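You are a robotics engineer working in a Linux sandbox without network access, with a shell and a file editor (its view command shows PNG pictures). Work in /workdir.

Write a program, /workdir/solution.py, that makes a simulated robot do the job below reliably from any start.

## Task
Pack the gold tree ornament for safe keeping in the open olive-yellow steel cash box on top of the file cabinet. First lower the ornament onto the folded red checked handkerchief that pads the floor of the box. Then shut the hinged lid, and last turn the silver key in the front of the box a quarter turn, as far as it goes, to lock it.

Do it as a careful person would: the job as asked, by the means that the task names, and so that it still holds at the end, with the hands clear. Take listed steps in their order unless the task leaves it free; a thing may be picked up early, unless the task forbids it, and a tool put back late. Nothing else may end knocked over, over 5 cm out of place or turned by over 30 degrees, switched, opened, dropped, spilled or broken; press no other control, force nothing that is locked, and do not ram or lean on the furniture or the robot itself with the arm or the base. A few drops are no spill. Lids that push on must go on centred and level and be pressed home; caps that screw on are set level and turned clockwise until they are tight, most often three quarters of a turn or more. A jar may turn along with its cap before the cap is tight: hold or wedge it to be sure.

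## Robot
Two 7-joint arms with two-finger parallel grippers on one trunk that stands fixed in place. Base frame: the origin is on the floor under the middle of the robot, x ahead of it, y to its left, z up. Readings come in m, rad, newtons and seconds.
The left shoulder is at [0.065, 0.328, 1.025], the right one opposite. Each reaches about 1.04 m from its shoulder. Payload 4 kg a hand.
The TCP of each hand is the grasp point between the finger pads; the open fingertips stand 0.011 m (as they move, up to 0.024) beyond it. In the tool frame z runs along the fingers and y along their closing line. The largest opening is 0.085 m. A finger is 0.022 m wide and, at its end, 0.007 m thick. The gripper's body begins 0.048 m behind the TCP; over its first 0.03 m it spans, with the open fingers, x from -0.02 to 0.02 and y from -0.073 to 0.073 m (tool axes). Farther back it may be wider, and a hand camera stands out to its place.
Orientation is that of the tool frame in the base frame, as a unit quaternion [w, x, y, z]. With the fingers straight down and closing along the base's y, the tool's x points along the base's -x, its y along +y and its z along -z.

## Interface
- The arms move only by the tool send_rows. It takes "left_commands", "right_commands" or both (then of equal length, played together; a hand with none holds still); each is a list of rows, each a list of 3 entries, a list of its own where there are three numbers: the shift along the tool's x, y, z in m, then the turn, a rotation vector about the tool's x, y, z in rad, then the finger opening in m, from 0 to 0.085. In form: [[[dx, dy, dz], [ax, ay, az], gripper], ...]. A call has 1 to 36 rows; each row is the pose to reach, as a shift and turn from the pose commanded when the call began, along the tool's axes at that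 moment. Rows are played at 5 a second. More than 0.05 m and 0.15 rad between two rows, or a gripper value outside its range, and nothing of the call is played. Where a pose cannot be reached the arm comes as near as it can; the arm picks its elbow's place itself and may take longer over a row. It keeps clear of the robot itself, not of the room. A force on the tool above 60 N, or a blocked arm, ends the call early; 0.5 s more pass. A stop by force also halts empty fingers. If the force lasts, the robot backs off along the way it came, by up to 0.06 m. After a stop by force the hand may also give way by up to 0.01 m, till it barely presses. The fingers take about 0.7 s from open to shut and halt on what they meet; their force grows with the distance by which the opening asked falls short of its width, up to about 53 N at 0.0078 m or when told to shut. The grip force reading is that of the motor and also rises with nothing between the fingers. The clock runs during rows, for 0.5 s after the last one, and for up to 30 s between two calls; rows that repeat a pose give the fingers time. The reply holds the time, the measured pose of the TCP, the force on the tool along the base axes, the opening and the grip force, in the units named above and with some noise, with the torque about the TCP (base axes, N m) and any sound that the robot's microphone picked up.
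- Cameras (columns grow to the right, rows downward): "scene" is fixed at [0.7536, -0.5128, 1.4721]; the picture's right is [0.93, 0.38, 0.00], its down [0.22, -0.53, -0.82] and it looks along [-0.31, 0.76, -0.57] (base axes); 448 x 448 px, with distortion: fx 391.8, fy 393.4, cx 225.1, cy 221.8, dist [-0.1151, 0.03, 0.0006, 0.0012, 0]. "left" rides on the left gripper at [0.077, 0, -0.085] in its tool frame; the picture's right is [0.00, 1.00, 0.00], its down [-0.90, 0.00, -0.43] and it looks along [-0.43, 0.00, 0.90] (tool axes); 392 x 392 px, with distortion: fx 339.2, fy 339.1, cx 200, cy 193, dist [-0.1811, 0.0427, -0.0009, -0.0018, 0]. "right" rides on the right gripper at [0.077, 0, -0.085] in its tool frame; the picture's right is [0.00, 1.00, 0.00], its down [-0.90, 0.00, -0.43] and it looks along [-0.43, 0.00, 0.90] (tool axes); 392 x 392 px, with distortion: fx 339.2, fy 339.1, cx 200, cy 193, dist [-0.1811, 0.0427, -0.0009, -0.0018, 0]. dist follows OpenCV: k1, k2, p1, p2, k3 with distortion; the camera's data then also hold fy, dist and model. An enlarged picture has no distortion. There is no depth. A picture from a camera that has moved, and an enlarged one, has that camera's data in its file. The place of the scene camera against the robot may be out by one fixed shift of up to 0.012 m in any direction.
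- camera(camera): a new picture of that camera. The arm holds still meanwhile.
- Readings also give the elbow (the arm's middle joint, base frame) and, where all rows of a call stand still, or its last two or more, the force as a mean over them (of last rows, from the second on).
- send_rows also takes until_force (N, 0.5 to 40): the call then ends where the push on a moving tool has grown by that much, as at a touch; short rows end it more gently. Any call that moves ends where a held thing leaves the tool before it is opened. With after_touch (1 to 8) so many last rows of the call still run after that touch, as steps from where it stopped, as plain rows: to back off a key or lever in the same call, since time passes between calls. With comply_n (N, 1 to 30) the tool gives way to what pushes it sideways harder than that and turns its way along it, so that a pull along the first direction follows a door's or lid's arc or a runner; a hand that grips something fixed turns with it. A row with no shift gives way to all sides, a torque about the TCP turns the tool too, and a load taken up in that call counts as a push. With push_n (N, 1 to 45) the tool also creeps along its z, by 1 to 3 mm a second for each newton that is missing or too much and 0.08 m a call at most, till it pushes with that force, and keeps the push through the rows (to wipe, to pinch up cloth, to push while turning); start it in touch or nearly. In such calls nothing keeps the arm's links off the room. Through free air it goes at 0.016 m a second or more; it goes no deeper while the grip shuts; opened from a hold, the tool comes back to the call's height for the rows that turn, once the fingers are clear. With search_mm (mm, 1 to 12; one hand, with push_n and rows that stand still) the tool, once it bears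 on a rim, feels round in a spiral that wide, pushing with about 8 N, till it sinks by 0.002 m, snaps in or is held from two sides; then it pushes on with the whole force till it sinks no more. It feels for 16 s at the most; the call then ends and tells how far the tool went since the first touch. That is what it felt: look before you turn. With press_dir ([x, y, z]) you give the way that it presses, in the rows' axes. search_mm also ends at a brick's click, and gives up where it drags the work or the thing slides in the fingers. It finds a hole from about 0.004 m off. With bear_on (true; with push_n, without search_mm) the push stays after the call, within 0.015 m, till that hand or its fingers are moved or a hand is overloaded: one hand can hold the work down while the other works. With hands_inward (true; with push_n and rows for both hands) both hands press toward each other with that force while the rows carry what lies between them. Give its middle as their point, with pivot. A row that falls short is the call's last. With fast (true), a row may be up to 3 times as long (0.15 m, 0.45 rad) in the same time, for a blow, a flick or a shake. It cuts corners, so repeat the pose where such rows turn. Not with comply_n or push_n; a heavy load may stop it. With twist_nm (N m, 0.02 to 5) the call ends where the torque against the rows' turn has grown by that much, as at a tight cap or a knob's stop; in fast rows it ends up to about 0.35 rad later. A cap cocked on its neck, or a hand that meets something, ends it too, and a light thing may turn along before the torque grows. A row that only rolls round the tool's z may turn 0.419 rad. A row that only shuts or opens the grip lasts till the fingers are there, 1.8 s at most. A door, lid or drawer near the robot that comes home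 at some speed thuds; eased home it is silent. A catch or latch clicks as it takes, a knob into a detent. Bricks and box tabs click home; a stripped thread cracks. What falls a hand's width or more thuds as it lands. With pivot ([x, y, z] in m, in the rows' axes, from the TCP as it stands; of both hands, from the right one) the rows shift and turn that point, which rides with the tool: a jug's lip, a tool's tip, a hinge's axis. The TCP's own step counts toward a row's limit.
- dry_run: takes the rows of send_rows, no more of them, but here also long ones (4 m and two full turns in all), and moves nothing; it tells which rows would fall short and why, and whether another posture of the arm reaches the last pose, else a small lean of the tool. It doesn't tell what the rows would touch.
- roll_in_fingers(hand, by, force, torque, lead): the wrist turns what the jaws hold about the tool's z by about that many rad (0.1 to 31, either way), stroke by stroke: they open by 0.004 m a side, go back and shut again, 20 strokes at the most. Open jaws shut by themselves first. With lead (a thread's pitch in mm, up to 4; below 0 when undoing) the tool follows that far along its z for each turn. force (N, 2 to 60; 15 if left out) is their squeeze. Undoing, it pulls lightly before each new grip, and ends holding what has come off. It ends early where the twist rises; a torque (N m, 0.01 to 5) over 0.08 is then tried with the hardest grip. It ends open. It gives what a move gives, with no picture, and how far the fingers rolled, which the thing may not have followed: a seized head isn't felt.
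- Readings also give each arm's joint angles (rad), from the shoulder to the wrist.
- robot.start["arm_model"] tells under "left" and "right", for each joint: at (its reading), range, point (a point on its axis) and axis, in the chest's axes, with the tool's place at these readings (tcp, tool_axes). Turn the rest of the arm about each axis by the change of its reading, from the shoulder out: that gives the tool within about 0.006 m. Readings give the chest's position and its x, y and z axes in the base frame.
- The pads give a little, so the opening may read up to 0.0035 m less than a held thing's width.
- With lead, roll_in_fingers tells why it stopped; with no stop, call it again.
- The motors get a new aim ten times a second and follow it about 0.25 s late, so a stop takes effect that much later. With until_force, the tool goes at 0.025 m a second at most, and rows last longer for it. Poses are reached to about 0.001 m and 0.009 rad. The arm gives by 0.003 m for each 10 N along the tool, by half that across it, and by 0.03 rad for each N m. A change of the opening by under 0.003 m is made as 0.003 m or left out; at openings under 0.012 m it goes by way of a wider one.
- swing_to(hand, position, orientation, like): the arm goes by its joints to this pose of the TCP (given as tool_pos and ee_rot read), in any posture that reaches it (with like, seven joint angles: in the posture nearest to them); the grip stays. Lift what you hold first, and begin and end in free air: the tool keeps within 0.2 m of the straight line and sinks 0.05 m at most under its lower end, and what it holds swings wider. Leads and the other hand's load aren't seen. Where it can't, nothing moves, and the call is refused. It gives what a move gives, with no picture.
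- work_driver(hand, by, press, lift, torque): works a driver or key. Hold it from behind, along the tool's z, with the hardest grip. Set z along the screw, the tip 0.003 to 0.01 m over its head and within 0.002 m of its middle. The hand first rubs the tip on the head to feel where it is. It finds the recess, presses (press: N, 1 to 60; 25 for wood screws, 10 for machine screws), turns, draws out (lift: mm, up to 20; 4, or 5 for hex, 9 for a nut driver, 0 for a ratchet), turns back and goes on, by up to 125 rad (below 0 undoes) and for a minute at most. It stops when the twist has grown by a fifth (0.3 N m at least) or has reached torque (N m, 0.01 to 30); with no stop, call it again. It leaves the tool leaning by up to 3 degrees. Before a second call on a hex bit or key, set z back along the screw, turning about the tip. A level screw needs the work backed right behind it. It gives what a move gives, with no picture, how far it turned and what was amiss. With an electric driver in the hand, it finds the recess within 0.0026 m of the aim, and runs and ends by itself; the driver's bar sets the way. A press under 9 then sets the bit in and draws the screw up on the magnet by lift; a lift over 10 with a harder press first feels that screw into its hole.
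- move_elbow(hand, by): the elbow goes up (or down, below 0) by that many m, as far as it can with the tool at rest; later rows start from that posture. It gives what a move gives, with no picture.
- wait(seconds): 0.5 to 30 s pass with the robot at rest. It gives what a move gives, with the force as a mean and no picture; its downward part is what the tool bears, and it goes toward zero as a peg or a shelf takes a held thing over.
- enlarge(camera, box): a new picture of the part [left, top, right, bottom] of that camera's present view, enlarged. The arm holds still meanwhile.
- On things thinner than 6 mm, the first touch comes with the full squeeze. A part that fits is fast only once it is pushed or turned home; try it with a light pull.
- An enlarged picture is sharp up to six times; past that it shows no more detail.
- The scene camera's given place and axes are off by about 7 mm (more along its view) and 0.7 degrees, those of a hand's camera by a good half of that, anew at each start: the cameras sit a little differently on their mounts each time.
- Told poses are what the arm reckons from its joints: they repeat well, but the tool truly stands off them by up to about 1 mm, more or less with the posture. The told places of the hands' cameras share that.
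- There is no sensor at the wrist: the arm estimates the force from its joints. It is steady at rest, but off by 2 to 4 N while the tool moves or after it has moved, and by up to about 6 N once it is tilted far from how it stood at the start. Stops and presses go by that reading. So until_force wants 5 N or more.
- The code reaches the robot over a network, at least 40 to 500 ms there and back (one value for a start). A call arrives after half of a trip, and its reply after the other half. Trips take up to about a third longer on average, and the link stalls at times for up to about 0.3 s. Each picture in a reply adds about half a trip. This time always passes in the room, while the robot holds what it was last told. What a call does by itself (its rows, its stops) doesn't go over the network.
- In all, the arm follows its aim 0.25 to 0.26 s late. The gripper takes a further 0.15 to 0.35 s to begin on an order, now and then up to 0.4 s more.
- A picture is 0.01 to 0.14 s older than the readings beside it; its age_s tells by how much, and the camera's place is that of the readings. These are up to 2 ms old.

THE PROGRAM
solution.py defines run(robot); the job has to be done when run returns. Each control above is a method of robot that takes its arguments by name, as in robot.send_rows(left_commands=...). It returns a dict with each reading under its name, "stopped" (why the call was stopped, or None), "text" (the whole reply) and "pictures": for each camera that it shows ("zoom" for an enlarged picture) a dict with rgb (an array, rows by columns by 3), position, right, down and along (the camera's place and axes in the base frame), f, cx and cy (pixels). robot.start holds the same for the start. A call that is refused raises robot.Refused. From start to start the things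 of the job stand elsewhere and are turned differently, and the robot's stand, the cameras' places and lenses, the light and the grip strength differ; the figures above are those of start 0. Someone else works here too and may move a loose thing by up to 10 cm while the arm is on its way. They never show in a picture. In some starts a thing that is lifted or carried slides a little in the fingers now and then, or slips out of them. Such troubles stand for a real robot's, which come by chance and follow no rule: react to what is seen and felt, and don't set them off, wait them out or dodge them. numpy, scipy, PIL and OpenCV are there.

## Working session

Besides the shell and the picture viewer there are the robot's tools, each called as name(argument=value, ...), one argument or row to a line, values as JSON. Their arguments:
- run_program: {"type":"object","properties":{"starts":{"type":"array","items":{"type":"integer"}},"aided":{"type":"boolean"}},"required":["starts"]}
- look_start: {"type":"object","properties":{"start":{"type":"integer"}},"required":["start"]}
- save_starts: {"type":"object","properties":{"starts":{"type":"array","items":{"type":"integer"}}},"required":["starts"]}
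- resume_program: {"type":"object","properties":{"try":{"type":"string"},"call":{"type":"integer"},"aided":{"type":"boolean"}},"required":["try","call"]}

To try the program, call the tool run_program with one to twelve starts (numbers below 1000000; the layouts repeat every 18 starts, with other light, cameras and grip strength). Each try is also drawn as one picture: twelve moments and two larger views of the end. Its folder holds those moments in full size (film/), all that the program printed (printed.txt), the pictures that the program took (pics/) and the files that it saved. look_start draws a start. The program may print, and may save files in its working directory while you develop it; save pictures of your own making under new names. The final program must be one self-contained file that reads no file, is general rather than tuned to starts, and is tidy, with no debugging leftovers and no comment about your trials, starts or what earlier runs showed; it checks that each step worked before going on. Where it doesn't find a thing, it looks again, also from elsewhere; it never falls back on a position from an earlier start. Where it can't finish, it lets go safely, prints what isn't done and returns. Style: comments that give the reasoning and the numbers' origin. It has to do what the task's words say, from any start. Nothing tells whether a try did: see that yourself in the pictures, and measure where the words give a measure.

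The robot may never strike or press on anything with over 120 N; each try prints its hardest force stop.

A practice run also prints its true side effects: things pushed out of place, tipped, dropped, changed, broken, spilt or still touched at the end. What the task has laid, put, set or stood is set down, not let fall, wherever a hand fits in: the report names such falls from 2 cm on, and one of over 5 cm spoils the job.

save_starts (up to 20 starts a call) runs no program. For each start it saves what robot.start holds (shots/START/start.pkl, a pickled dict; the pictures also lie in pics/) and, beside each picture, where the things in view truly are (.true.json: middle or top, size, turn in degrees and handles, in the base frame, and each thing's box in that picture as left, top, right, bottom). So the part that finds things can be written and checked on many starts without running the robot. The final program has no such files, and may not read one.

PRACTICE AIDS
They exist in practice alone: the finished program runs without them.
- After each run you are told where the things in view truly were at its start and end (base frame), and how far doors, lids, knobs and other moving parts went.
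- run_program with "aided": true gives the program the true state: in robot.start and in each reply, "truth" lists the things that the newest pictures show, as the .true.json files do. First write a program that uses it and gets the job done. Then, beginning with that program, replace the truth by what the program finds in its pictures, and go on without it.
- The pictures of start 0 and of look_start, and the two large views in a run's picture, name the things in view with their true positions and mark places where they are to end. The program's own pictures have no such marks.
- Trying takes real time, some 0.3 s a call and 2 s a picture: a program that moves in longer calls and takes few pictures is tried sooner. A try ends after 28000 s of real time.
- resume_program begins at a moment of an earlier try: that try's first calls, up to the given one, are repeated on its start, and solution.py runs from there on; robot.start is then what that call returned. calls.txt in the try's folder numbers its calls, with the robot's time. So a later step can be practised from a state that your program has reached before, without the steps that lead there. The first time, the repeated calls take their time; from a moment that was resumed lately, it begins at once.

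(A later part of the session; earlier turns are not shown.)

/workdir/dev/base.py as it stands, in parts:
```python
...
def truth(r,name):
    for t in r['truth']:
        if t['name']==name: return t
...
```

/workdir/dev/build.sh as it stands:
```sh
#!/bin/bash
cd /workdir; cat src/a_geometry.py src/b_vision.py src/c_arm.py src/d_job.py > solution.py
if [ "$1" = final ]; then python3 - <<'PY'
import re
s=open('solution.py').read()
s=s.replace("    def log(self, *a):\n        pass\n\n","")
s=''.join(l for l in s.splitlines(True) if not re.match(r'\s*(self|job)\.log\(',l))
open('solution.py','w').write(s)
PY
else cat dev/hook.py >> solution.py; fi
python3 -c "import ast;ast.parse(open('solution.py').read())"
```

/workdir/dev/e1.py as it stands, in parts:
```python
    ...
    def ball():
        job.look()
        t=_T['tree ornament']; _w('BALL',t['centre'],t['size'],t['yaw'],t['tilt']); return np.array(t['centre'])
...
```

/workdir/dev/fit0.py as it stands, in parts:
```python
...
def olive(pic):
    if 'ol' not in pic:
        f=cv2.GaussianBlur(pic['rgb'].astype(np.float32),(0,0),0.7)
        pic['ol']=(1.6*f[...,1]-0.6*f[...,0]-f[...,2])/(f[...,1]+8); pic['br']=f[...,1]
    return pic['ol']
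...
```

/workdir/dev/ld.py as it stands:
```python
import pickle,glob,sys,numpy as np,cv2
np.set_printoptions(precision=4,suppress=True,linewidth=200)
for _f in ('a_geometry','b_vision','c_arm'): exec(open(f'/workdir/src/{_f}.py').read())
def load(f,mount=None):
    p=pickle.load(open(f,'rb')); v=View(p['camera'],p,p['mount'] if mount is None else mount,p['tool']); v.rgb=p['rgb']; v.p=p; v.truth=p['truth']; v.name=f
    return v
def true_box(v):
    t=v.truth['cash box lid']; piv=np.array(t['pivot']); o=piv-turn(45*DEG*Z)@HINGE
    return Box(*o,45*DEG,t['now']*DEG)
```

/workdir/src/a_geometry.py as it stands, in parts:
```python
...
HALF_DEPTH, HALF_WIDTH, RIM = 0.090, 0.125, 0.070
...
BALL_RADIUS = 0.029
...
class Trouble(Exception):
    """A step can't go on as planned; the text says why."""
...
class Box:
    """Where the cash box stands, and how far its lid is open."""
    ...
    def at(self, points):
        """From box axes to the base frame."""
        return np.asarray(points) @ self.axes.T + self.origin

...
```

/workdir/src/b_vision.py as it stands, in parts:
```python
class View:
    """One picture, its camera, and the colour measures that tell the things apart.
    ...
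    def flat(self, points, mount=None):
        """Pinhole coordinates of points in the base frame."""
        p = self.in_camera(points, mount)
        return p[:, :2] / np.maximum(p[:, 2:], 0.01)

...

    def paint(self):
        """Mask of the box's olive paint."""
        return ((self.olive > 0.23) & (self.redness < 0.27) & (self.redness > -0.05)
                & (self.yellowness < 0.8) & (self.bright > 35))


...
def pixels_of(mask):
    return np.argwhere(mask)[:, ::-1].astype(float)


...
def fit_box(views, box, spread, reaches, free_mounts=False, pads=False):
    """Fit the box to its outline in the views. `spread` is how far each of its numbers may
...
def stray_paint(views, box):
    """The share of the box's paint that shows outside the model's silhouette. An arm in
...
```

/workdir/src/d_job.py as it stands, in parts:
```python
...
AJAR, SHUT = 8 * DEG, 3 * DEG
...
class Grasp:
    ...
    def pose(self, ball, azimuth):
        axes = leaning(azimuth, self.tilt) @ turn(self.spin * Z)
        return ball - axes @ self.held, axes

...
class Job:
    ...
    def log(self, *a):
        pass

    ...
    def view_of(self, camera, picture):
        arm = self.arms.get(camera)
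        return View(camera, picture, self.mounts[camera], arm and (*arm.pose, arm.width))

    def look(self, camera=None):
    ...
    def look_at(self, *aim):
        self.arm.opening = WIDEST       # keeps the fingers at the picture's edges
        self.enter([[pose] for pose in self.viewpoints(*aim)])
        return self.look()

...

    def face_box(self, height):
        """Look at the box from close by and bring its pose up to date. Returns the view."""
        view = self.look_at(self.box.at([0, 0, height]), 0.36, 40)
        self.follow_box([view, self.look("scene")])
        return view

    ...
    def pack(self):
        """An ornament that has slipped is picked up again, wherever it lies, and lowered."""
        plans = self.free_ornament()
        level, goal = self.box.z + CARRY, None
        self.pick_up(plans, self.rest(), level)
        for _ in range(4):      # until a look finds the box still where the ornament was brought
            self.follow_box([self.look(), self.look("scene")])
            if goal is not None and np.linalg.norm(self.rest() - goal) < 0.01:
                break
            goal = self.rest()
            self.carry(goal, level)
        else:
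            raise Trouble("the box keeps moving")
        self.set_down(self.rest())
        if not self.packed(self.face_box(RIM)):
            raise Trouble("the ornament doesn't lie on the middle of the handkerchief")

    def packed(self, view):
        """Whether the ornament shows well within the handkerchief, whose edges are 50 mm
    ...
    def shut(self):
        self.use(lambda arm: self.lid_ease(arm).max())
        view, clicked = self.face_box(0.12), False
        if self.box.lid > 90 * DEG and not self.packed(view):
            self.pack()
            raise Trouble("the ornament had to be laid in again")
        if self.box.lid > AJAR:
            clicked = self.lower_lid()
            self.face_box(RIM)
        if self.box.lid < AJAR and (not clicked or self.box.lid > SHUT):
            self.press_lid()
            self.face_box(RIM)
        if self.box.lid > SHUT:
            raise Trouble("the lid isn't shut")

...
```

View /tmp/a.png

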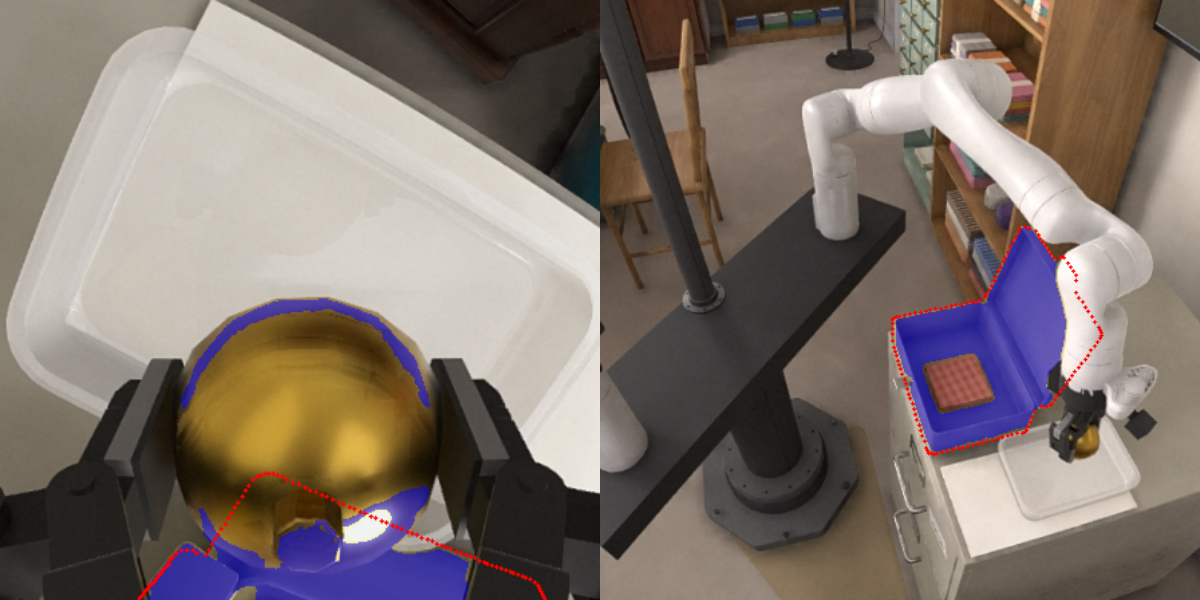

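```bash
cd /workdir && grep -v "pic \|shares" runs/016_start11/log.txt | cut -c1-230 | sed -n 10,150p
```

```text
survey [0.0018 -0.0012 -0.0001 0.0035 -0.0012 -0.0008] ERR hinge [-0.2, 0.6, -2.4] yaw 0.18 lid -0.03
   send_ l t34 F [1.2, 1.4, 1.9] T [-0.03, 0.44, -0.22] w 0.0852 0 q [0.2,0.7,-0.1,1.7,-0.2,-0.2,0.3] ez 1.35
   send_ l t37 F [-1.1, 2.5, 1.2] T [-0.3, 0.0, -0.09] w 0.0852 0 q [0.2,0.9,-0.2,0.9,0.2,0.8,0.9] ez 1.28
ball [0.8932 0.1201 0.7743] ERR [-3.8, 0.1, 4.3]
ball [0.8940 0.1176 0.7740] ERR [-3.0, -2.4, 4.0]
refit ERR hinge [-2.2, -1.2, -2.4] yaw 0.15 lid 0.78
tray tray [0.8968 0.1192] 45
ball [0.8950 0.1190 0.7714] ERR [-2.0, -1.0, 1.4]
plans 5 (0.997 (30 45 0 12 6 -23)) (1.000 (40 30 -5 12 26 -33))
   send_ l t46 F [0.4, 1.4, 1.7] T [-0.14, 0.14, -0.03] w 0.0724 0 q [0.4,1.1,0.1,0.8,0.2,0.8,0.2] ez 1.23
ball [0.8952 0.1179 0.7735] ERR [-1.8, -2.1, 3.5]
   send_ l t49 F [0.1, 2.4, 1.5] T [-0.26, 0.1, 0.08] w 0.0724 0 q [0.4,1.2,0.1,0.7,0.2,0.8,0.2] ez 1.18
      TRUE ball [0.845,0.108,0.77] tilt 0 hinge [0.735,0.254,0.803] [-0.71,0.71] lid 105.0 key 90.0
ball [0.8448 0.1058 0.7746] ERR [-0.2, -2.2, 4.6]
TROUBLE the ornament has moved
   send_ l t51 F [0.6, 2.5, 2.6] T [-0.25, 0.29, 0.02] w 0.0844 0 q [0.4,1.2,0.1,0.7,0.2,0.8,0.2] ez 1.18
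   send_ l t53 F [-0.1, 2.2, -0.2] T [-0.24, -0.12, -0.17] w 0.0844 0 q [0.4,1.0,0.1,0.8,0.2,0.8,0.2] ez 1.24
   send_ l t56 F [1.9, 2.4, 1.0] T [-0.27, 0.36, -0.15] w 0.0844 0 q [0.3,0.6,0.0,1.4,-0.0,0.4,0.0] ez 1.36
   send_ l t59 F [-0.8, 0.3, 0.8] T [-0.05, 0.0, 0.26] w 0.0844 0 q [0.2,0.8,-0.2,1.2,0.3,0.7,0.8] ez 1.32
ball [0.8424 0.1083 0.7706] ERR [-2.6, 0.3, 0.6]
ball [0.8409 0.1055 0.7746] ERR [-4.1, -2.5, 4.6]
refit ERR hinge [-1.3, -0.3, -2.4] yaw 0.30 lid 0.34
tray tray [0.8956 0.1187] 45
ball [0.8426 0.1075 0.7705] ERR [-2.4, -0.5, 0.5]
plans 0
plans 5 (0.926 (30 30 -13 22 34 6)) (1.000 (40 15 -16 25 14 26))
   send_ l t72 F [0.0, 1.0, 2.5] T [-0.22, 0.11, 0.04] w 0.0724 0 q [0.6,1.2,0.3,0.5,0.2,1.2,-0.6] ez 1.18
ball [0.8440 0.1070 0.7714] ERR [-1.0, -1.0, 1.4]
   send_ l t75 F [1.5, 0.5, 1.8] T [-0.22, 0.08, 0.18] w 0.0724 0 q [0.5,1.3,0.3,0.4,0.2,1.2,-0.6] ez 1.13
ball [0.8447 0.1075 0.7712] ERR [-0.3, -0.5, 1.2]
   send_ l t79 F [-1.3, 0.3, 1.8] T [-0.2, -0.06, -0.05] w 0.0724 0 q [0.5,1.4,0.3,0.2,0.1,1.2,-0.6] ez 1.08
ball [0.8455 0.1079 0.7729] ERR [0.5, -0.1, 2.9]
ball [0.8442 0.1081 0.7695] ERR [-0.8, 0.1, -0.5]
   send_ l t81 F [-0.9, 1.1, 2.1] T [-0.3, -0.01, -0.05] w 0.0588 20 q [0.5,1.4,0.3,0.2,0.1,1.2,-0.6] ez 1.08
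   send_ l t82 F [1.6, 1.1, 0.2] T [-0.13, 0.1, 0.02] w 0.0588 19 q [0.5,1.4,0.3,0.2,0.1,1.3,-0.6] ez 1.09
      TRUE ball [0.844,0.108,0.78] tilt 0 hinge [0.735,0.254,0.803] [-0.71,0.71] lid 105.0 key 90.0
   send_ l t84 F [-1.9, 0.3, 1.4] T [-0.07, -0.18, 0.04] w 0.0549 0 q [0.4,1.3,0.1,0.4,0.1,1.0,0.0] ez 1.12 stopped in row 6 (left hand): the held thing left the tool; the commanded pose is now the measured one
      TRUE ball [0.889,0.121,0.77] tilt 0 hinge [0.735,0.254,0.803] [-0.71,0.71] lid 105.0 key 90.0
TROUBLE stopped in row 6 (left hand): the held thing left the tool
   send_ l t87 F [-0.3, 0.9, 0.3] T [-0.1, -0.04, 0.03] w 0.0668 0 q [0.4,1.3,0.1,0.4,0.1,1.0,0.0] ez 1.12
   send_ l t88 F [-0.8, 0.7, 1.7] T [-0.06, -0.02, -0.01] w 0.0668 0 q [0.4,1.2,0.1,0.6,0.1,0.9,0.0] ez 1.19
   send_ l t93 F [-0.1, 0.5, 0.7] T [-0.07, -0.05, -0.08] w 0.0852 0 q [0.3,0.7,0.0,1.6,0.1,-0.0,-0.1] ez 1.36
   send_ l t96 F [-1.3, 0.0, 0.0] T [-0.14, -0.14, 0.13] w 0.0852 0 q [0.2,0.9,-0.4,0.9,0.5,0.8,0.8] ez 1.28
ball [0.8857 0.1214 0.7737] ERR [-3.3, 0.4, 3.7]
ball [0.8860 0.1185 0.7742] ERR [-3.0, -2.5, 4.2]
refit ERR hinge [-2.1, -1.3, -2.4] yaw 0.12 lid 0.86
tray tray [0.8959 0.1193] 45
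ball [0.8872 0.1203 0.7709] ERR [-1.8, -0.7, 0.9]
plans 5 (1.000 (30 45 -5 12 6 -23)) (0.955 (30 45 0 12 16 -23))
   send_ l t104 F [0.4, -0.9, -0.4] T [0.07, 0.03, 0.11] w 0.0724 0 q [0.3,1.1,-0.1,0.8,0.4,0.8,0.1] ez 1.23
ball [0.8873 0.1190 0.7735] ERR [-1.7, -2.0, 3.5]
   send_ l t108 F [-0.8, -0.9, 1.9] T [0.04, 0.06, 0.17] w 0.0724 0 q [0.3,1.2,-0.1,0.7,0.4,0.8,0.1] ez 1.19
ball [0.8880 0.1189 0.7733] ERR [-1.0, -2.1, 3.3]
   send_ l t111 F [0.8, 1.1, 0.0] T [-0.13, 0.14, 0.07] w 0.0724 0 q [0.3,1.3,-0.1,0.5,0.4,0.9,0.2] ez 1.13
ball [0.8888 0.1189 0.7727] ERR [-0.2, -2.1, 2.7]
ball [0.8883 0.1200 0.7708] ERR [-0.7, -1.0, 0.8]
   send_ l t114 F [1.2, 0.9, 0.0] T [-0.11, 0.17, 0.03] w 0.0595 20 q [0.3,1.3,-0.1,0.5,0.4,0.9,0.2] ez 1.13
   send_ l t116 F [-1.2, 0.9, 0.6] T [-0.17, 0.0, 0.05] w 0.0595 20 q [0.3,1.2,-0.1,0.4,0.4,1.0,0.2] ez 1.16
      TRUE ball [0.889,0.121,0.844] tilt 0 hinge [0.735,0.254,0.803] [-0.71,0.71] lid 105.0 key 90.0
refit ERR hinge [-0.5, 0.1, -2.5] yaw 0.18 lid 0.11
   send_ l t122 F [2.6, 1.6, 1.2] T [-0.18, 0.5, 0.02] w 0.0595 20 q [-0.1,0.7,-0.4,1.7,0.5,0.3,0.6] ez 1.35
      TRUE ball [0.673,0.189,0.842] tilt 0 hinge [0.735,0.254,0.803] [-0.71,0.71] lid 105.0 key 90.0
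refit ERR hinge [-1.9, -0.5, -2.6] yaw 0.15 lid 0.76
   send_ l t124 F [1.4, 1.5, 0.8] T [-0.23, 0.34, 0.03] w 0.0595 19 q [-0.1,0.7,-0.4,1.7,0.5,0.3,0.6] ez 1.35
      TRUE ball [0.674,0.189,0.842] tilt 0 hinge [0.735,0.254,0.803] [-0.71,0.71] lid 105.0 key 90.0
   send_ l t127 F [-0.2, 0.9, 1.0] T [-0.12, -0.04, 0.19] w 0.0595 20 q [0.0,0.8,-0.2,1.8,0.5,0.1,0.5] ez 1.32
      TRUE ball [0.673,0.188,0.78] tilt 0 hinge [0.735,0.254,0.803] [-0.71,0.71] lid 105.0 key 90.0
   send_ l t129 F [0.9, 3.0, 1.5] T [-0.38, 0.17, -0.02] w 0.0595 20 q [0.0,0.8,-0.2,1.8,0.5,0.1,0.5] ez 1.32 stopped in row 7 (left hand): the force on the tool changed by as much as was asked; the commanded pose now li
      TRUE ball [0.673,0.188,0.774] tilt 0 hinge [0.735,0.254,0.803] [-0.71,0.71] lid 105.0 key 90.0
lowered [-0.0003 -0.0002 0.0040]
   send_ l t131 F [0.9, 1.0, 0.7] T [-0.02, 0.1, 0.15] w 0.0724 0 q [0.0,0.8,-0.2,1.8,0.5,0.1,0.5] ez 1.32
      TRUE ball [0.673,0.188,0.775] tilt 0 hinge [0.735,0.254,0.803] [-0.71,0.71] lid 105.0 key 90.0
   send_ l t133 F [0.8, -0.5, 1.4] T [0.11, 0.06, 0.04] w 0.0724 0 q [-0.0,0.7,-0.3,1.8,0.5,0.1,0.6] ez 1.35
   send_ l t136 F [-0.5, 1.1, 0.8] T [-0.2, -0.04, 0.03] w 0.0852 0 q [0.1,0.4,-0.2,1.4,0.1,0.9,-0.1] ez 1.41
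refit ERR hinge [-0.6, 0.7, -2.6] yaw 0.35 lid 0.04
ball [0.6724 0.1878 0.7658] ERR [-0.6, -0.2, -9.2]
   send_ l t138 F [0.8, 0.2, -1.1] T [-0.19, 0.02, 0.1] w 0.0852 0 q [0.1,0.4,-0.2,1.3,0.1,1.0,-0.1] ez 1.42
refit ERR hinge [-0.3, 0.2, -2.2] yaw 0.45 lid -0.04
ball [0.6722 0.1872 0.7648] ERR [-0.8, -0.8, -10.2]
lid plans [-2.857 -2.857 -2.857 1 1 1 1 1 1]
   send_ l t142 F [-1.7, 2.1, 0.9] T [-0.25, -0.19, -0.01] w 0.0684 0 q [0.2,0.9,0.1,0.5,0.2,1.6,-0.9] ez 1.28
   send_ l t145 F [-0.8, 1.6, -0.4] T [-0.32, -0.16, 0.1] w 0.0684 0 q [0.2,0.9,0.1,0.6,0.2,1.4,-0.9] ez 1.27
   send_ l t147 F [0.2, 1.8, 1.2] T [-0.22, 0.11, 0.2] w 0.0501 20 q [0.2,0.9,0.1,0.6,0.2,1.4,-0.9] ez 1.27
   send_ l t153 F [1.2, 3.1, 0.8] T [-0.26, 0.43, 0.33] w 0.0501 21 q [1.0,0.9,0.4,1.5,0.6,0.8,-1.9] ez 1.30
      TRUE ball [0.674,0.187,0.775] tilt 0 hinge [0.735,0.253,0.803] [-0.71,0.7] lid 6.8 key 90.0
   send_ l t156 F [-2.9, 1.5, 0.6] T [-0.02, 0.19, 0.2] w 0.0501 20 q [1.0,0.9,0.5,1.5,0.6,0.8,-2.0] ez 1.28 heard: click stopped in row 11 (left hand): the force on the tool changed by as much as was asked; the commanded pose now
      TRUE ball [0.674,0.187,0.775] tilt 0 hinge [0.734,0.253,0.803] [-0.71,0.7] lid 0.0 key 90.0
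home [0.0008 0.0005 0.0027]
   send_ l t158 F [-1.3, 0.4, 0.7] T [-0.12, 0.04, 0.06] w 0.0688 0 q [1.0,0.9,0.5,1.5,0.6,0.8,-2.0] ez 1.28
      TRUE ball [0.674,0.187,0.775] tilt 0 hinge [0.734,0.253,0.803] [-0.71,0.7] lid -0.0 key 90.0
   send_ l t160 F [-1.3, 1.8, 1.9] T [-0.3, 0.16, -0.21] w 0.0688 0 q [1.1,0.8,0.4,1.5,0.6,0.9,-2.0] ez 1.30
   send_ l t163 F [0.6, 0.5, 0.8] T [-0.14, 0.13, 0.06] w 0.0852 0 q [-0.1,0.5,-0.6,1.4,0.4,0.9,-0.3] ez 1.40
refit ERR hinge [-0.8, -0.5, -2.0] yaw 0.84 lid 1.15
   send_ l t165 F [0.1, 0.6, 1.3] T [-0.04, 0.13, -0.08] w 0.0852 0 q [-0.1,0.4,-0.6,1.3,0.3,1.1,-0.2] ez 1.41
   swing l t168 F [-0.8, 0.6, 1.8] T [-0.05, -0.05, 0.13] w 0.0852 0 q [-0.3,-0.2,-0.0,1.6,-0.0,1.7,0.0] ez 1.44
   send_ r t169 F [1.0, -0.5, 0.2] T [0.11, -0.06, 0.15] w 0.0852 0 q [-0.3,-0.2,0.0,1.6,0.0,1.7,0.0] ez 1.44
   swing r t172 F [1.6, -0.4, 0.6] T [0.02, -0.08, 0.01] w 0.0852 0 q [0.7,0.6,-0.0,1.1,0.0,0.9,0.0] ez 1.38
   send_ r t176 F [2.3, -0.7, 0.9] T [0.02, -0.07, 0.03] w 0.0852 0 q [0.8,0.7,-0.2,0.9,0.3,1.1,0.9] ez 1.35
   send_ r t179 F [1.7, 0.2, -0.8] T [-0.15, -0.24, -0.2] w 0.0852 0 q [0.7,0.4,-0.0,1.6,-0.0,0.3,0.1] ez 1.42
   send_ r t183 F [0.6, 0.4, -0.5] T [-0.15, -0.1, -0.19] w 0.0852 0 q [0.7,0.7,0.3,0.9,-0.3,1.1,-0.8] ez 1.35
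survey [-0.0005 0.0005 0.0002 0.0053 -0.0018 0.0004] ERR hinge [2.2, 0.5, 1.1] yaw 0.69 lid 0.27
   send_ r t187 F [2.2, 1.9, -0.8] T [-0.26, -0.14, -0.22] w 0.0852 0 q [0.7,0.5,0.1,1.4,-0.1,0.5,0.1] ez 1.39
refit ERR hinge [1.5, 0.8, 1.1] yaw 0.84 lid 0.52
key plans [0.9046 0.7051 1 0.4962 0.8020 0.2771]
   send_ r t190 F [1.4, -0.2, -0.5] T [0.04, -0.25, -0.03] w 0.0345 0 q [0.4,0.8,-0.3,2.0,0.0,-0.5,0.3] ez 1.31
   send_ r t193 F [2.3, 0.3, 0.3] T [-0.23, -0.09, -0.08] w 0.0345 0 q [0.4,0.9,-0.3,1.8,0.0,-0.5,0.3] ez 1.27
   send_ r t195 F [1.5, 2.7, -0.3] T [-0.15, -0.28, -0.5] w 0.0220 52 q [0.4,0.9,-0.3,1.8,0.0,-0.5,0.3] ez 1.27
      TRUE ball [0.674,0.187,0.775] tilt 0 hinge [0.734,0.253,0.803] [-0.72,0.7] lid -0.0 key 90.0
left 90.000
   send_ r t198 F [2.5, 0.5, -1.2] T [-0.16, -0.19, -0.06] w 0.0345 0 q [0.4,0.9,-0.3,1.8,0.0,-0.5,0.3] ez 1.27
   send_ r t200 F [2.8, 0.6, -0.9] T [-0.21, -0.08, -0.16] w 0.0345 0 q [0.4,0.8,-0.3,2.0,0.0,-0.5,0.3] ez 1.31
key plans [0.9046 0.7051 1 0.4962 0.8020 0.2771]
   send_ r t202 F [2.3, 1.2, -2.2] T [0.12, -0.23, -0.17] w 0.0345 0 q [-0.4,1.5,-1.2,1.7,0.6,0.1,0.0] ez 1.04
   send_ r t206 F [3.0, -0.8, -1.2] T [-0.09, -0.33, 0.09] w 0.0345 0 q [-0.3,1.6,-1.2,1.6,0.6,0.1,0.0] ez 1.03
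   send_ r t208 F [1.7, -1.7, -0.5] T [-0.49, -0.11, 0.39] w 0.0029 47 q [-0.3,1.6,-1.2,1.6,0.6,0.1,0.0] ez 1.03
      TRUE ball [0.674,0.187,0.775] tilt 0 hinge [0.734,0.253,0.803] [-0.72,0.7] lid -0.0 key 49.5
   send_ r t213 F [1.2, -0.7, -2.8] T [0.76, -0.21, -0.28] w 0.0032 48 q [0.5,0.9,-0.2,1.9,0.0,-0.5,0.2] ez 1.28 heard: click
      TRUE ball [0.674,0.187,0.775] tilt 0 hinge [0.735,0.253,0.803] [-0.72,0.7] lid -0.0 key -0.0
   send_ r t216 F [1.9, 0.6, -0.7] T [-0.28, -0.14, -0.19] w 0.0341 0 q [0.5,0.9,-0.2,1.9,0.0,-0.5,0.2] ez 1.28
   send_ r t218 F [2.6, 1.2, -1.7] T [-0.12, -0.19, -0.24] w 0.0341 0 q [0.5,0.8,-0.2,2.0,0.0,-0.5,0.2] ez 1.32
   send_ r t220 F [0.3, -0.3, 0.3] T [-0.12, -0.22, -0.31] w 0.0852 0 q [0.7,0.5,0.1,1.4,-0.1,0.5,0.1] ez 1.39
refit ERR hinge [1.1, 0.9, 1.3] yaw 0.99 lid 0.34
key plans [0.9002 0.7011 1 0.4914 0.8020 0.2731]
   send_ r t223 F [1.0, 1.7, -0.9] T [-0.29, -0.28, -0.28] w 0.0335 0 q [0.4,0.8,-0.3,2.0,0.0,-0.5,0.3] ez 1.31
   send_ r t227 F [0.7, -0.5, -1.0] T [0.08, -0.37, -0.16] w 0.0335 0 q [0.4,0.9,-0.3,1.8,0.0,-0.5,0.3] ez 1.27
   send_ r t229 F [1.5, -1.6, 0.7] T [-0.18, -0.05, -0.2] w 0.0029 47 q [0.4,0.9,-0.3,1.8,0.0,-0.5,0.3] ez 1.27
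      TRUE ball [0.674,0.187,0.775] tilt 0 hinge [0.735,0.254,0.803] [-0.72,0.7] lid -0.0 key 0.0
left 0.000
   send_ r t231 F [1.2, -0.4, 0.5] T [0.78, -0.31, -0.41] w 0.0032 48 q [0.5,0.9,-0.3,1.8,0.0,-0.5,0.3] ez 1.27
      TRUE ball [0.674,0.187,0.775] tilt 0 hinge [0.735,0.254,0.803] [-0.72,0.7] lid -0.0 key -0.0
   send_ r t233 F [2.3, -0.2, -2.6] T [0.19, -0.3, -0.03] w 0.0341 0 q [0.5,0.9,-0.2,1.8,-0.0,-0.5,0.3] ez 1.27
      TRUE ball [0.674,0.187,0.775] tilt 0 hinge [0.735,0.254,0.803] [-0.72,0.7] lid -0.0 key 0.0
   send_ r t236 F [3.1, 1.8, -1.9] T [-0.22, 0.02, -0.19] w 0.0341 0 q [0.4,0.8,-0.3,2.0,0.0,-0.5,0.3] ez 1.32
   send_ r t238 F [1.3, 0.4, 0.4] T [-0.19, -0.09, -0.18] w 0.0852 0 q [0.8,0.5,0.1,1.4,-0.1,0.5,0.1] ez 1.39
refit ERR hinge [1.3, 0.1, 1.4] yaw 1.00 lid 0.35
   send_ r t240 F [1.3, 1.3, -0.2] T [-0.29, -0.16, -0.25] w 0.0852 0 q [0.8,0.5,0.1,1.2,-0.1,0.7,0.1] ez 1.39
```

```bash
cd /workdir && python3 - <<'PY'
s=open('src/b_vision.py').read()
s=s.replace('''    def paint(self):''','''    def hide(self, middle, radius):
        """Blank out what lies within a ball."""
        rays = self.rays(pixels_of(np.ones_like(self.bright)))
        hidden = np.linalg.norm(np.cross(rays, middle - self.pose()[0]), axis=1) < radius
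        self.olive.flat[hidden], self.bright.flat[hidden] = np.nan, 0

    def paint(self):''')
open('src/b_vision.py','w').write(s)
s=open('src/d_job.py').read()
s=s.replace('''        return View(camera, picture, self.mounts[camera], arm and (*arm.pose, arm.width))
''','''        view = View(camera, picture, self.mounts[camera], arm and (*arm.pose, arm.width))
        if self.grasp:      # from close by, the ornament's paler reflections would pass for paint
            position, axes = self.arm.pose
            view.hide(position + axes @ self.grasp.held, BALL_RADIUS + 0.008)
        return view
''')
s=s.replace('''    def face_box(self, height):
        """Look at the box from close by and bring its pose up to date. Returns the view."""
        view = self.look_at(self.box.at([0, 0, height]), 0.36, 40)
''','''    def face_box(self, depth=0.0, height=RIM):
        """Look at the box from close by and bring its pose up to date. Returns the view."""
        view = self.look_at(self.box.at([depth, 0, height]), 0.36, 40)
''')
s=s.replace("self.face_box(0.12)","self.face_box(height=0.12)")
s=s.replace('''            self.face_box(RIM)
            if self.box.lid > SHUT:
                raise Trouble("the lid isn't shut")
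            if upright''','''            self.face_box(depth=-0.07)
            if self.box.lid > SHUT:
                raise Trouble("the lid isn't shut")
            if upright''')
s=s.replace("self.face_box(RIM)","self.face_box()")
open('src/d_job.py','w').write(s)
PY
cat > dev/t22.py <<'E'
exec(open('dev/ld.py').read())
import time
v=load('runs/016_start9/14_left.pkl'); box=Box(*v.p['box']); pos,ax,_=v.tool
t=time.time(); v.hide(pos+ax@[0,0,0.002],0.037); print(time.time()-t,stray_paint([v],box),np.isnan(v.olive).mean(),(v.bright==0).mean())
s=load('runs/016_start9/15_scene.pkl'); s.hide(pos+ax@[0,0,0.002],0.037)
b,sh=fit_box([v,s],box,[0.004, 0.004, 0.0005, 0.02, 0.05], (8, 4, 3)); print(b.numbers-box.numbers,sh)
E
python3 dev/t22.py; dev/build.sh
```

```text
0.054555416107177734 0.00273224043715847 0.26662718658892126 0.26662718658892126
[-0.0001  0.0016  0.      0.0045 -0.0019] [np.float64(0.2833333333333333), np.float64(0.6470588235294118)]
```

run_program(
  starts=[9,20,1,4,6,8,12,14,15,16,17],
  aided=true,
)

```text
start 9: the program ran to its end; ended at 202 s after 109 calls; force stops 0; side effects: none; picture: runs/017_start9/film.png
truly, at the start (base frame, m): tree ornament middle [0.716, 0.009, 0.77], turned -135.0 degrees; folded handkerchief middle [0.49, 0.08, 0.741], turned -135.0 degrees; cash box lid middle [0.586, 0.176, 0.886], turned to 105.0 degrees (shut 0.0, open 105.0); cash box key middle [0.418, 0.008, 0.778], turned to 90.0 degrees (shut 0.0, open 90.0)
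truly, at the end (base frame, m): cash box lid middle [0.489, 0.081, 0.826], turned to -0.0 degrees (shut 0.0, open 105.0); cash box key middle [0.418, 0.01, 0.778], turned to 0.0 degrees (shut 0.0, open 90.0); cash box middle [0.49, 0.082, 0.768], turned -45.0 degrees
truly, parts that move: cash box lid turns from 0 (shut) to 105 (open) degrees: 105 at the start, -0 to 105 on the way, -0 at the end; cash box key turns from 0 (shut) to 90 (open) degrees: 90 at the start, -0 to 90 on the way, 0 at the end
Done: the ornament is packed, and the box is shut and locked.

start 20: the program ran to its end; ended at 202 s after 122 calls; force stops 0; side effects: none; picture: runs/017_start20/film.png
truly, at the start (base frame, m): tree ornament middle [0.684, 0.048, 0.77], turned -135.0 degrees; folded handkerchief middle [0.457, 0.118, 0.741], turned -135.0 degrees; cash box lid middle [0.553, 0.214, 0.886], turned to 105.0 degrees (shut 0.0, open 105.0); cash box key middle [0.386, 0.047, 0.778], turned to 90.0 degrees (shut 0.0, open 90.0)
truly, at the end (base frame, m): cash box lid middle [0.457, 0.119, 0.826], turned to -0.0 degrees (shut 0.0, open 105.0); cash box key middle [0.387, 0.048, 0.778], turned to -0.0 degrees (shut 0.0, open 90.0); cash box middle [0.458, 0.12, 0.768], turned -45.0 degrees
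truly, parts that move: cash box lid turns from 0 (shut) to 105 (open) degrees: 105 at the start, -0 to 105 on the way, -0 at the end; cash box key turns from 0 (shut) to 90 (open) degrees: 90 at the start, -0 to 90 on the way, -0 at the end
pack: the ornament has moved
Done: the ornament is packed, and the box is shut and locked.

start 1: the program ran to its end; ended at 238 s after 109 calls; force stops 0; side effects: none; picture: runs/017_start1/film.png
truly, at the start (base frame, m): tree ornament middle [0.733, 0.096, 0.77], turned -135.0 degrees; folded handkerchief middle [0.506, 0.167, 0.741], turned -135.0 degrees; cash box lid middle [0.602, 0.263, 0.886], turned to 105.0 degrees (shut 0.0, open 105.0); cash box key middle [0.435, 0.095, 0.778], turned to 90.0 degrees (shut 0.0, open 90.0); cash box middle [0.506, 0.167, 0.768], turned -45.0 degrees
truly, at the end (base frame, m): cash box lid middle [0.507, 0.167, 0.826], turned to -0.0 degrees (shut 0.0, open 105.0); cash box key middle [0.436, 0.096, 0.778], turned to 0.0 degrees (shut 0.0, open 90.0); cash box middle [0.508, 0.168, 0.768], turned -45.0 degrees
truly, parts that move: cash box lid turns from 0 (shut) to 105 (open) degrees: 105 at the start, 0 to 105 on the way, -0 at the end; cash box key turns from 0 (shut) to 90 (open) degrees: 90 at the start, -0 to 90 on the way, 0 at the end
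Done: the ornament is packed, and the box is shut and locked.

start 4: the program ran to its end; ended at 214 s after 124 calls; force stops 0; side effects: none; picture: runs/017_start4/film.png
truly, at the start (base frame, m): tree ornament middle [0.786, 0.149, 0.77], turned -135.0 degrees; folded handkerchief middle [0.559, 0.22, 0.741], turned -135.0 degrees; cash box lid middle [0.655, 0.316, 0.886], turned to 105.0 degrees (shut 0.0, open 105.0); cash box key middle [0.488, 0.148, 0.778], turned to 90.0 degrees (shut 0.0, open 90.0)
truly, at the end (base frame, m): cash box lid middle [0.558, 0.222, 0.826], turned to -0.0 degrees (shut 0.0, open 105.0); cash box key middle [0.487, 0.151, 0.778], turned to 0.0 degrees (shut 0.0, open 90.0); cash box middle [0.559, 0.223, 0.768], turned -45.0 degrees
truly, parts that move: cash box lid turns from 0 (shut) to 105 (open) degrees: 105 at the start, -0 to 105 on the way, -0 at the end; cash box key turns from 0 (shut) to 90 (open) degrees: 90 at the start, -0 to 90 on the way, 0 at the end
pack: the ornament has moved
Done: the ornament is packed, and the box is shut and locked.

start 6: the program ran to its end; ended at 188 s after 109 calls; force stops 0; side effects: none; picture: runs/017_start6/film.png
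truly, at the start (base frame, m): tree ornament middle [0.711, 0.075, 0.77], turned -135.0 degrees; folded handkerchief middle [0.485, 0.146, 0.741], turned -135.0 degrees; cash box lid middle [0.581, 0.241, 0.886], turned to 105.0 degrees (shut 0.0, open 105.0); cash box key middle [0.413, 0.074, 0.778], turned to 90.0 degrees (shut 0.0, open 90.0); cash box middle [0.485, 0.146, 0.768], turned -45.0 degrees
truly, at the end (base frame, m): cash box lid middle [0.484, 0.146, 0.826], turned to -0.0 degrees (shut 0.0, open 105.0); cash box key middle [0.413, 0.075, 0.778], turned to 0.0 degrees (shut 0.0, open 90.0); cash box middle [0.485, 0.147, 0.768], turned -45.0 degrees
truly, parts that move: cash box lid turns from 0 (shut) to 105 (open) degrees: 105 at the start, -0 to 105 on the way, -0 at the end; cash box key turns from 0 (shut) to 90 (open) degrees: 90 at the start, -0 to 90 on the way, 0 at the end
Done: the ornament is packed, and the box is shut and locked.

start 8: the program ran to its end; ended at 174 s after 109 calls; force stops 0; side effects: none; picture: runs/017_start8/film.png
truly, at the start (base frame, m): tree ornament middle [0.792, 0.085, 0.77], turned -135.0 degrees; folded handkerchief middle [0.566, 0.156, 0.741], turned -135.0 degrees; cash box lid middle [0.661, 0.251, 0.886], turned to 105.0 degrees (shut 0.0, open 105.0); cash box key middle [0.494, 0.084, 0.778], turned to 90.0 degrees (shut 0.0, open 90.0); cash box middle [0.566, 0.156, 0.768], turned -45.0 degrees
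truly, at the end (base frame, m): cash box lid middle [0.565, 0.157, 0.826], turned to -0.0 degrees (shut 0.0, open 105.0); cash box key middle [0.494, 0.087, 0.778], turned to 0.0 degrees (shut 0.0, open 90.0); cash box middle [0.566, 0.158, 0.768], turned -45.0 degrees
truly, parts that move: cash box lid turns from 0 (shut) to 105 (open) degrees: 105 at the start, -0 to 105 on the way, -0 at the end; cash box key turns from 0 (shut) to 90 (open) degrees: 90 at the start, -0 to 90 on the way, 0 at the end
Done: the ornament is packed, and the box is shut and locked.

start 12: the program ran to its end; ended at 183 s after 109 calls; force stops 0; side effects: none; picture: runs/017_start12/film.png
truly, at the start (base frame, m): tree ornament middle [0.851, 0.074, 0.77], turned -135.0 degrees; folded handkerchief middle [0.625, 0.144, 0.741], turned -135.0 degrees; cash box lid middle [0.721, 0.24, 0.886], turned to 105.0 degrees (shut 0.0, open 105.0); cash box key middle [0.553, 0.073, 0.778], turned to 90.0 degrees (shut 0.0, open 90.0)
truly, at the end (base frame, m): cash box lid middle [0.627, 0.146, 0.826], turned to -0.0 degrees (shut 0.0, open 105.0); cash box key middle [0.557, 0.074, 0.778], turned to 0.0 degrees (shut 0.0, open 90.0); cash box middle [0.627, 0.147, 0.768], turned -44.0 degrees
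truly, parts that move: cash box lid turns from 0 (shut) to 105 (open) degrees: 105 at the start, -0 to 105 on the way, -0 at the end; cash box key turns from 0 (shut) to 90 (open) degrees: 90 at the start, -0 to 90 on the way, 0 at the end
Done: the ornament is packed, and the box is shut and locked.

start 14: the program ran to its end; ended at 216 s after 109 calls; force stops 0; side effects: none; picture: runs/017_start14/film.png
truly, at the start (base frame, m): tree ornament middle [0.755, 0.119, 0.77], turned -135.0 degrees; folded handkerchief middle [0.529, 0.19, 0.741], turned -135.0 degrees; cash box lid middle [0.624, 0.285, 0.886], turned to 105.0 degrees (shut 0.0, open 105.0); cash box key middle [0.457, 0.118, 0.778], turned to 90.0 degrees (shut 0.0, open 90.0)
truly, at the end (base frame, m): cash box lid middle [0.529, 0.191, 0.826], turned to -0.0 degrees (shut 0.0, open 105.0); cash box key middle [0.458, 0.12, 0.778], turned to 0.0 degrees (shut 0.0, open 90.0); cash box middle [0.529, 0.192, 0.768], turned -45.0 degrees
truly, parts that move: cash box lid turns from 0 (shut) to 105 (open) degrees: 105 at the start, -0 to 105 on the way, -0 at the end; cash box key turns from 0 (shut) to 90 (open) degrees: 90 at the start, -0 to 90 on the way, 0 at the end
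Done: the ornament is packed, and the box is shut and locked.

start 15: the program ran to its end; ended at 184 s after 109 calls; force stops 0; side effects: none; picture: runs/017_start15/film.png
truly, at the start (base frame, m): tree ornament middle [0.774, 0.067, 0.77], turned -135.0 degrees; folded handkerchief middle [0.547, 0.137, 0.741], turned -135.0 degrees; cash box lid middle [0.643, 0.233, 0.886], turned to 105.0 degrees (shut 0.0, open 105.0); cash box key middle [0.476, 0.066, 0.778], turned to 90.0 degrees (shut 0.0, open 90.0); cash box middle [0.547, 0.137, 0.768], turned -45.0 degrees
truly, at the end (base frame, m): cash box lid middle [0.547, 0.138, 0.826], turned to -0.0 degrees (shut 0.0, open 105.0); cash box key middle [0.476, 0.067, 0.778], turned to 0.0 degrees (shut 0.0, open 90.0); cash box middle [0.547, 0.139, 0.768], turned -45.0 degrees; fabric bundle middle [0.296, 0.832, 1.156], turned -47.0 degrees; fabric bundle middle [0.295, 0.834, 1.136], turned -43.0 degrees; fabric bundle middle [0.295, 0.834, 1.116], turned -45.0 degrees
truly, parts that move: cash box lid turns from 0 (shut) to 105 (open) degrees: 105 at the start, -0 to 105 on the way, -0 at the end; cash box key turns from 0 (shut) to 90 (open) degrees: 90 at the start, -0 to 90 on the way, 0 at the end
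Done: the ornament is packed, and the box is shut and locked.

start 16: the program ran to its end; ended at 190 s after 109 calls; force stops 0; side effects: none; picture: runs/017_start16/film.png
truly, at the start (base frame, m): tree ornament middle [0.735, 0.028, 0.77], turned -135.0 degrees; folded handkerchief middle [0.509, 0.099, 0.741], turned -135.0 degrees; cash box lid middle [0.605, 0.195, 0.886], turned to 105.0 degrees (shut 0.0, open 105.0); cash box key middle [0.438, 0.027, 0.778], turned to 90.0 degrees (shut 0.0, open 90.0); cash box middle [0.509, 0.099, 0.768], turned -45.0 degrees
truly, at the end (base frame, m): cash box lid middle [0.509, 0.101, 0.826], turned to -0.0 degrees (shut 0.0, open 105.0); cash box key middle [0.438, 0.03, 0.778], turned to -0.0 degrees (shut 0.0, open 90.0); cash box middle [0.51, 0.101, 0.768], turned -45.0 degrees
truly, parts that move: cash box lid turns from 0 (shut) to 105 (open) degrees: 105 at the start, -0 to 105 on the way, -0 at the end; cash box key turns from 0 (shut) to 90 (open) degrees: 90 at the start, -0 to 90 on the way, -0 at the end
Done: the ornament is packed, and the box is shut and locked.

start 17: the program ran to its end; ended at 210 s after 122 calls; force stops 0; side effects: none; picture: runs/017_start17/film.png
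truly, at the start (base frame, m): tree ornament middle [0.735, 0.028, 0.77], turned -135.0 degrees; folded handkerchief middle [0.509, 0.099, 0.741], turned -135.0 degrees; cash box lid middle [0.605, 0.195, 0.886], turned to 105.0 degrees (shut 0.0, open 105.0); cash box key middle [0.438, 0.027, 0.778], turned to 90.0 degrees (shut 0.0, open 90.0); cash box middle [0.509, 0.099, 0.768], turned -45.0 degrees
truly, at the end (base frame, m): cash box lid middle [0.509, 0.1, 0.826], turned to -0.0 degrees (shut 0.0, open 105.0); cash box middle [0.51, 0.101, 0.768], turned -45.0 degrees
truly, parts that move: cash box lid turns from 0 (shut) to 105 (open) degrees: 105 at the start, -0 to 105 on the way, -0 at the end; cash box key turns from 0 (shut) to 90 (open) degrees: 90 at the start, -0 to 90 on the way, 0 at the end
pack: the ornament has moved
Done: the ornament is packed, and the box is shut and locked.
```

```bash
cd /workdir && cat > dev/stat.py <<'E'
import sys,glob,re,numpy as np
for d in sorted(sum([glob.glob('runs/'+a) for a in sys.argv[1:]],[]),key=lambda d:(d[:8],int(d.split('start')[1])%18)):
    L=open(d+'/log.txt').read().split('\n'); n=int(d.split('start')[1])
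    errs=[];lidshut=[];stray=[];sh=[];truth=None;lid=105;F=[];T=[];low=[];left=[];grip=[];ballerr=[];prev=''
    for l in L:
        m=re.search(r'TRUE ball \[(.*?)\] tilt (\S+) hinge \[(.*?)\].* lid (\S+)',l)
        if m: truth=m; lid=float(m[4])
        m=re.search(r'^(survey|refit).*ERR hinge \[(.*?)\] yaw (\S+) lid (\S+)',l)
        if m:
            errs.append([float(x) for x in m[2].split(',')])
            if lid<1: lidshut.append(float(m[4]))
        m=re.search(r'^shares \((.*?)\) (\S+)',l)
        if m: stray.append(float(m[2])); sh.append(max(float(x) for x in m[1].split()))
        m=re.search(r' F \[(.*?)\] T \[(.*?)\]',l)
        if m: F.append(np.linalg.norm(eval(m[1]))); T.append(np.linalg.norm(eval(m[2])))
        if l.startswith('lowered'): low.append(round(float(l.split()[-1][:-1])*1e3))
        if l.startswith('left'): left.append(round(float(l.split()[1])))
        if l.startswith('ball') and 'ERR' in l and prev.startswith('ball'): ballerr.append(l.split('ERR')[1].replace(' ',''))
        prev=l
    e=np.abs(errs).max(0) if errs else None
    b=np.array(eval(truth[1]))-np.array(eval(truth[3]))+[0.0636,0.0636,0.07] if truth else 0
    print(d[5:],'L%d'%(n%18),'err',e,'shutlid %.1f'%max(lidshut+[-9]),'stray %.3f sh %.2f'%(max(stray+[0]),min(sh+[9])),'F %.0f T %.1f'%(max(F),max(T)),'low',low,'left',left,'ball',np.round(b*1e3).astype(int),'tilt',truth and truth[2],'dry',sum('dry' in l for l in L),'fresh',sum('fresh' in l for l in L),'ez %.2f'%min(float(m[1]) for l in L if (m:=re.search(r' ez (\S+)',l))),[l[8:40] for l in L if l.startswith('TROUBLE')])
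E
python3 dev/stat.py '016*' '017*'
```

```text
016_start0 L0 err [2.2 3.3 1.5] shutlid 1.9 stray 0.001 sh 0.49 F 11 T 0.9 low [2, -1] left [90, 0] ball [ 0 -9 42] tilt 0 dry 0 fresh 0 ez 1.09 ['the ornament has moved']
016_start2 L2 err [2.1 1.7 1.5] shutlid 1.2 stray 0.001 sh 0.53 F 6 T 0.7 low [1] left [82, 0] ball [ 0 -2 42] tilt 0 dry 0 fresh 0 ez 1.19 []
016_start5 L5 err [2.  2.4 1.4] shutlid 1.3 stray 0.001 sh 0.52 F 7 T 0.8 low [0] left [84, 0] ball [ 2 -2 42] tilt 0 dry 0 fresh 0 ez 1.19 []
016_start9 L9 err [2.5 2.2 0.7] shutlid -9.0 stray 0.073 sh 0.22 F 3 T 0.6 low [] left [] ball [229 -67  37] tilt 0 dry 0 fresh 0 ez 1.19 ["the box isn't where it was", "the box isn't where it was", "the box isn't where it was", "the box isn't where it was", "the box isn't where it was", "the box isn't where it was", "the box isn't where it was", "the box isn't where it was"]
016_start10 L10 err [1.  1.9 1.6] shutlid 1.1 stray 0.001 sh 0.84 F 11 T 1.0 low [12] left [84, 0] ball [ 8 -1 42] tilt 0 dry 0 fresh 0 ez 1.03 []
016_start11 L11 err [2.2 1.3 2.6] shutlid 1.1 stray 0.001 sh 0.65 F 4 T 0.9 low [4] left [90, 0] ball [ 3 -3 42] tilt 0 dry 0 fresh 0 ez 1.03 ['the ornament has moved', 'stopped in row 6 (left hand): th']
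017_start1 L1 err [2.4 2.  1.5] shutlid 0.9 stray 0.001 sh 0.60 F 5 T 1.0 low [2] left [82, 0] ball [ 1 -9 42] tilt 0 dry 0 fresh 0 ez 1.14 []
017_start20 L2 err [1.8 2.3 0.9] shutlid 1.0 stray 0.001 sh 0.66 F 5 T 0.7 low [6] left [90, 0] ball [-1  0 42] tilt 0 dry 0 fresh 0 ez 1.13 ['the ornament has moved']
017_start4 L4 err [1.5 2.9 1.4] shutlid 1.2 stray 0.001 sh 0.59 F 5 T 0.8 low [3] left [90, 0] ball [ 4 -9 42] tilt 0 dry 0 fresh 0 ez 1.08 ['the ornament has moved']
017_start6 L6 err [2.  2.2 1.2] shutlid 1.4 stray 0.001 sh 0.58 F 6 T 0.8 low [1] left [90, 1] ball [ 1 -4 42] tilt 0 dry 0 fresh 0 ez 1.16 []
017_start8 L8 err [1.2 2.4 1. ] shutlid 0.9 stray 0.001 sh 0.62 F 7 T 0.7 low [0] left [90, 0] ball [ 2 -5 42] tilt 0 dry 0 fresh 0 ez 1.13 []
017_start9 L9 err [2.4 3.  1.2] shutlid 1.0 stray 0.001 sh 0.64 F 3 T 1.0 low [0] left [90, 0] ball [ 2 -2 42] tilt 0 dry 0 fresh 0 ez 1.09 []
017_start12 L12 err [1.9 3.3 0.9] shutlid 1.2 stray 0.001 sh 0.72 F 9 T 0.9 low [4] left [90, 0] ball [ 1 -7 42] tilt 0 dry 0 fresh 0 ez 1.04 []
017_start14 L14 err [1.8 2.6 1. ] shutlid 0.6 stray 0.002 sh 0.55 F 4 T 0.9 low [0] left [90, 0] ball [ 3  3 42] tilt 0 dry 0 fresh 0 ez 1.20 []
017_start15 L15 err [ 2.9  2.5 10.3] shutlid 1.1 stray 0.002 sh 0.49 F 8 T 0.7 low [0] left [90, 0] ball [ 2 -5 42] tilt 0 dry 0 fresh 0 ez 1.15 []
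017_start16 L16 err [1.8 2.5 1.2] shutlid 1.4 stray 0.001 sh 0.72 F 5 T 0.8 low [2] left [90, 0] ball [ 4 -7 42] tilt 0 dry 0 fresh 0 ez 1.08 []
017_start17 L17 err [2.8 1.7 0.6] shutlid 1.1 stray 0.000 sh 0.80 F 5 T 0.9 low [0] left [90, 0] ball [ 3 -4 42] tilt 0 dry 0 fresh 0 ez 1.07 ['the ornament has moved']
```

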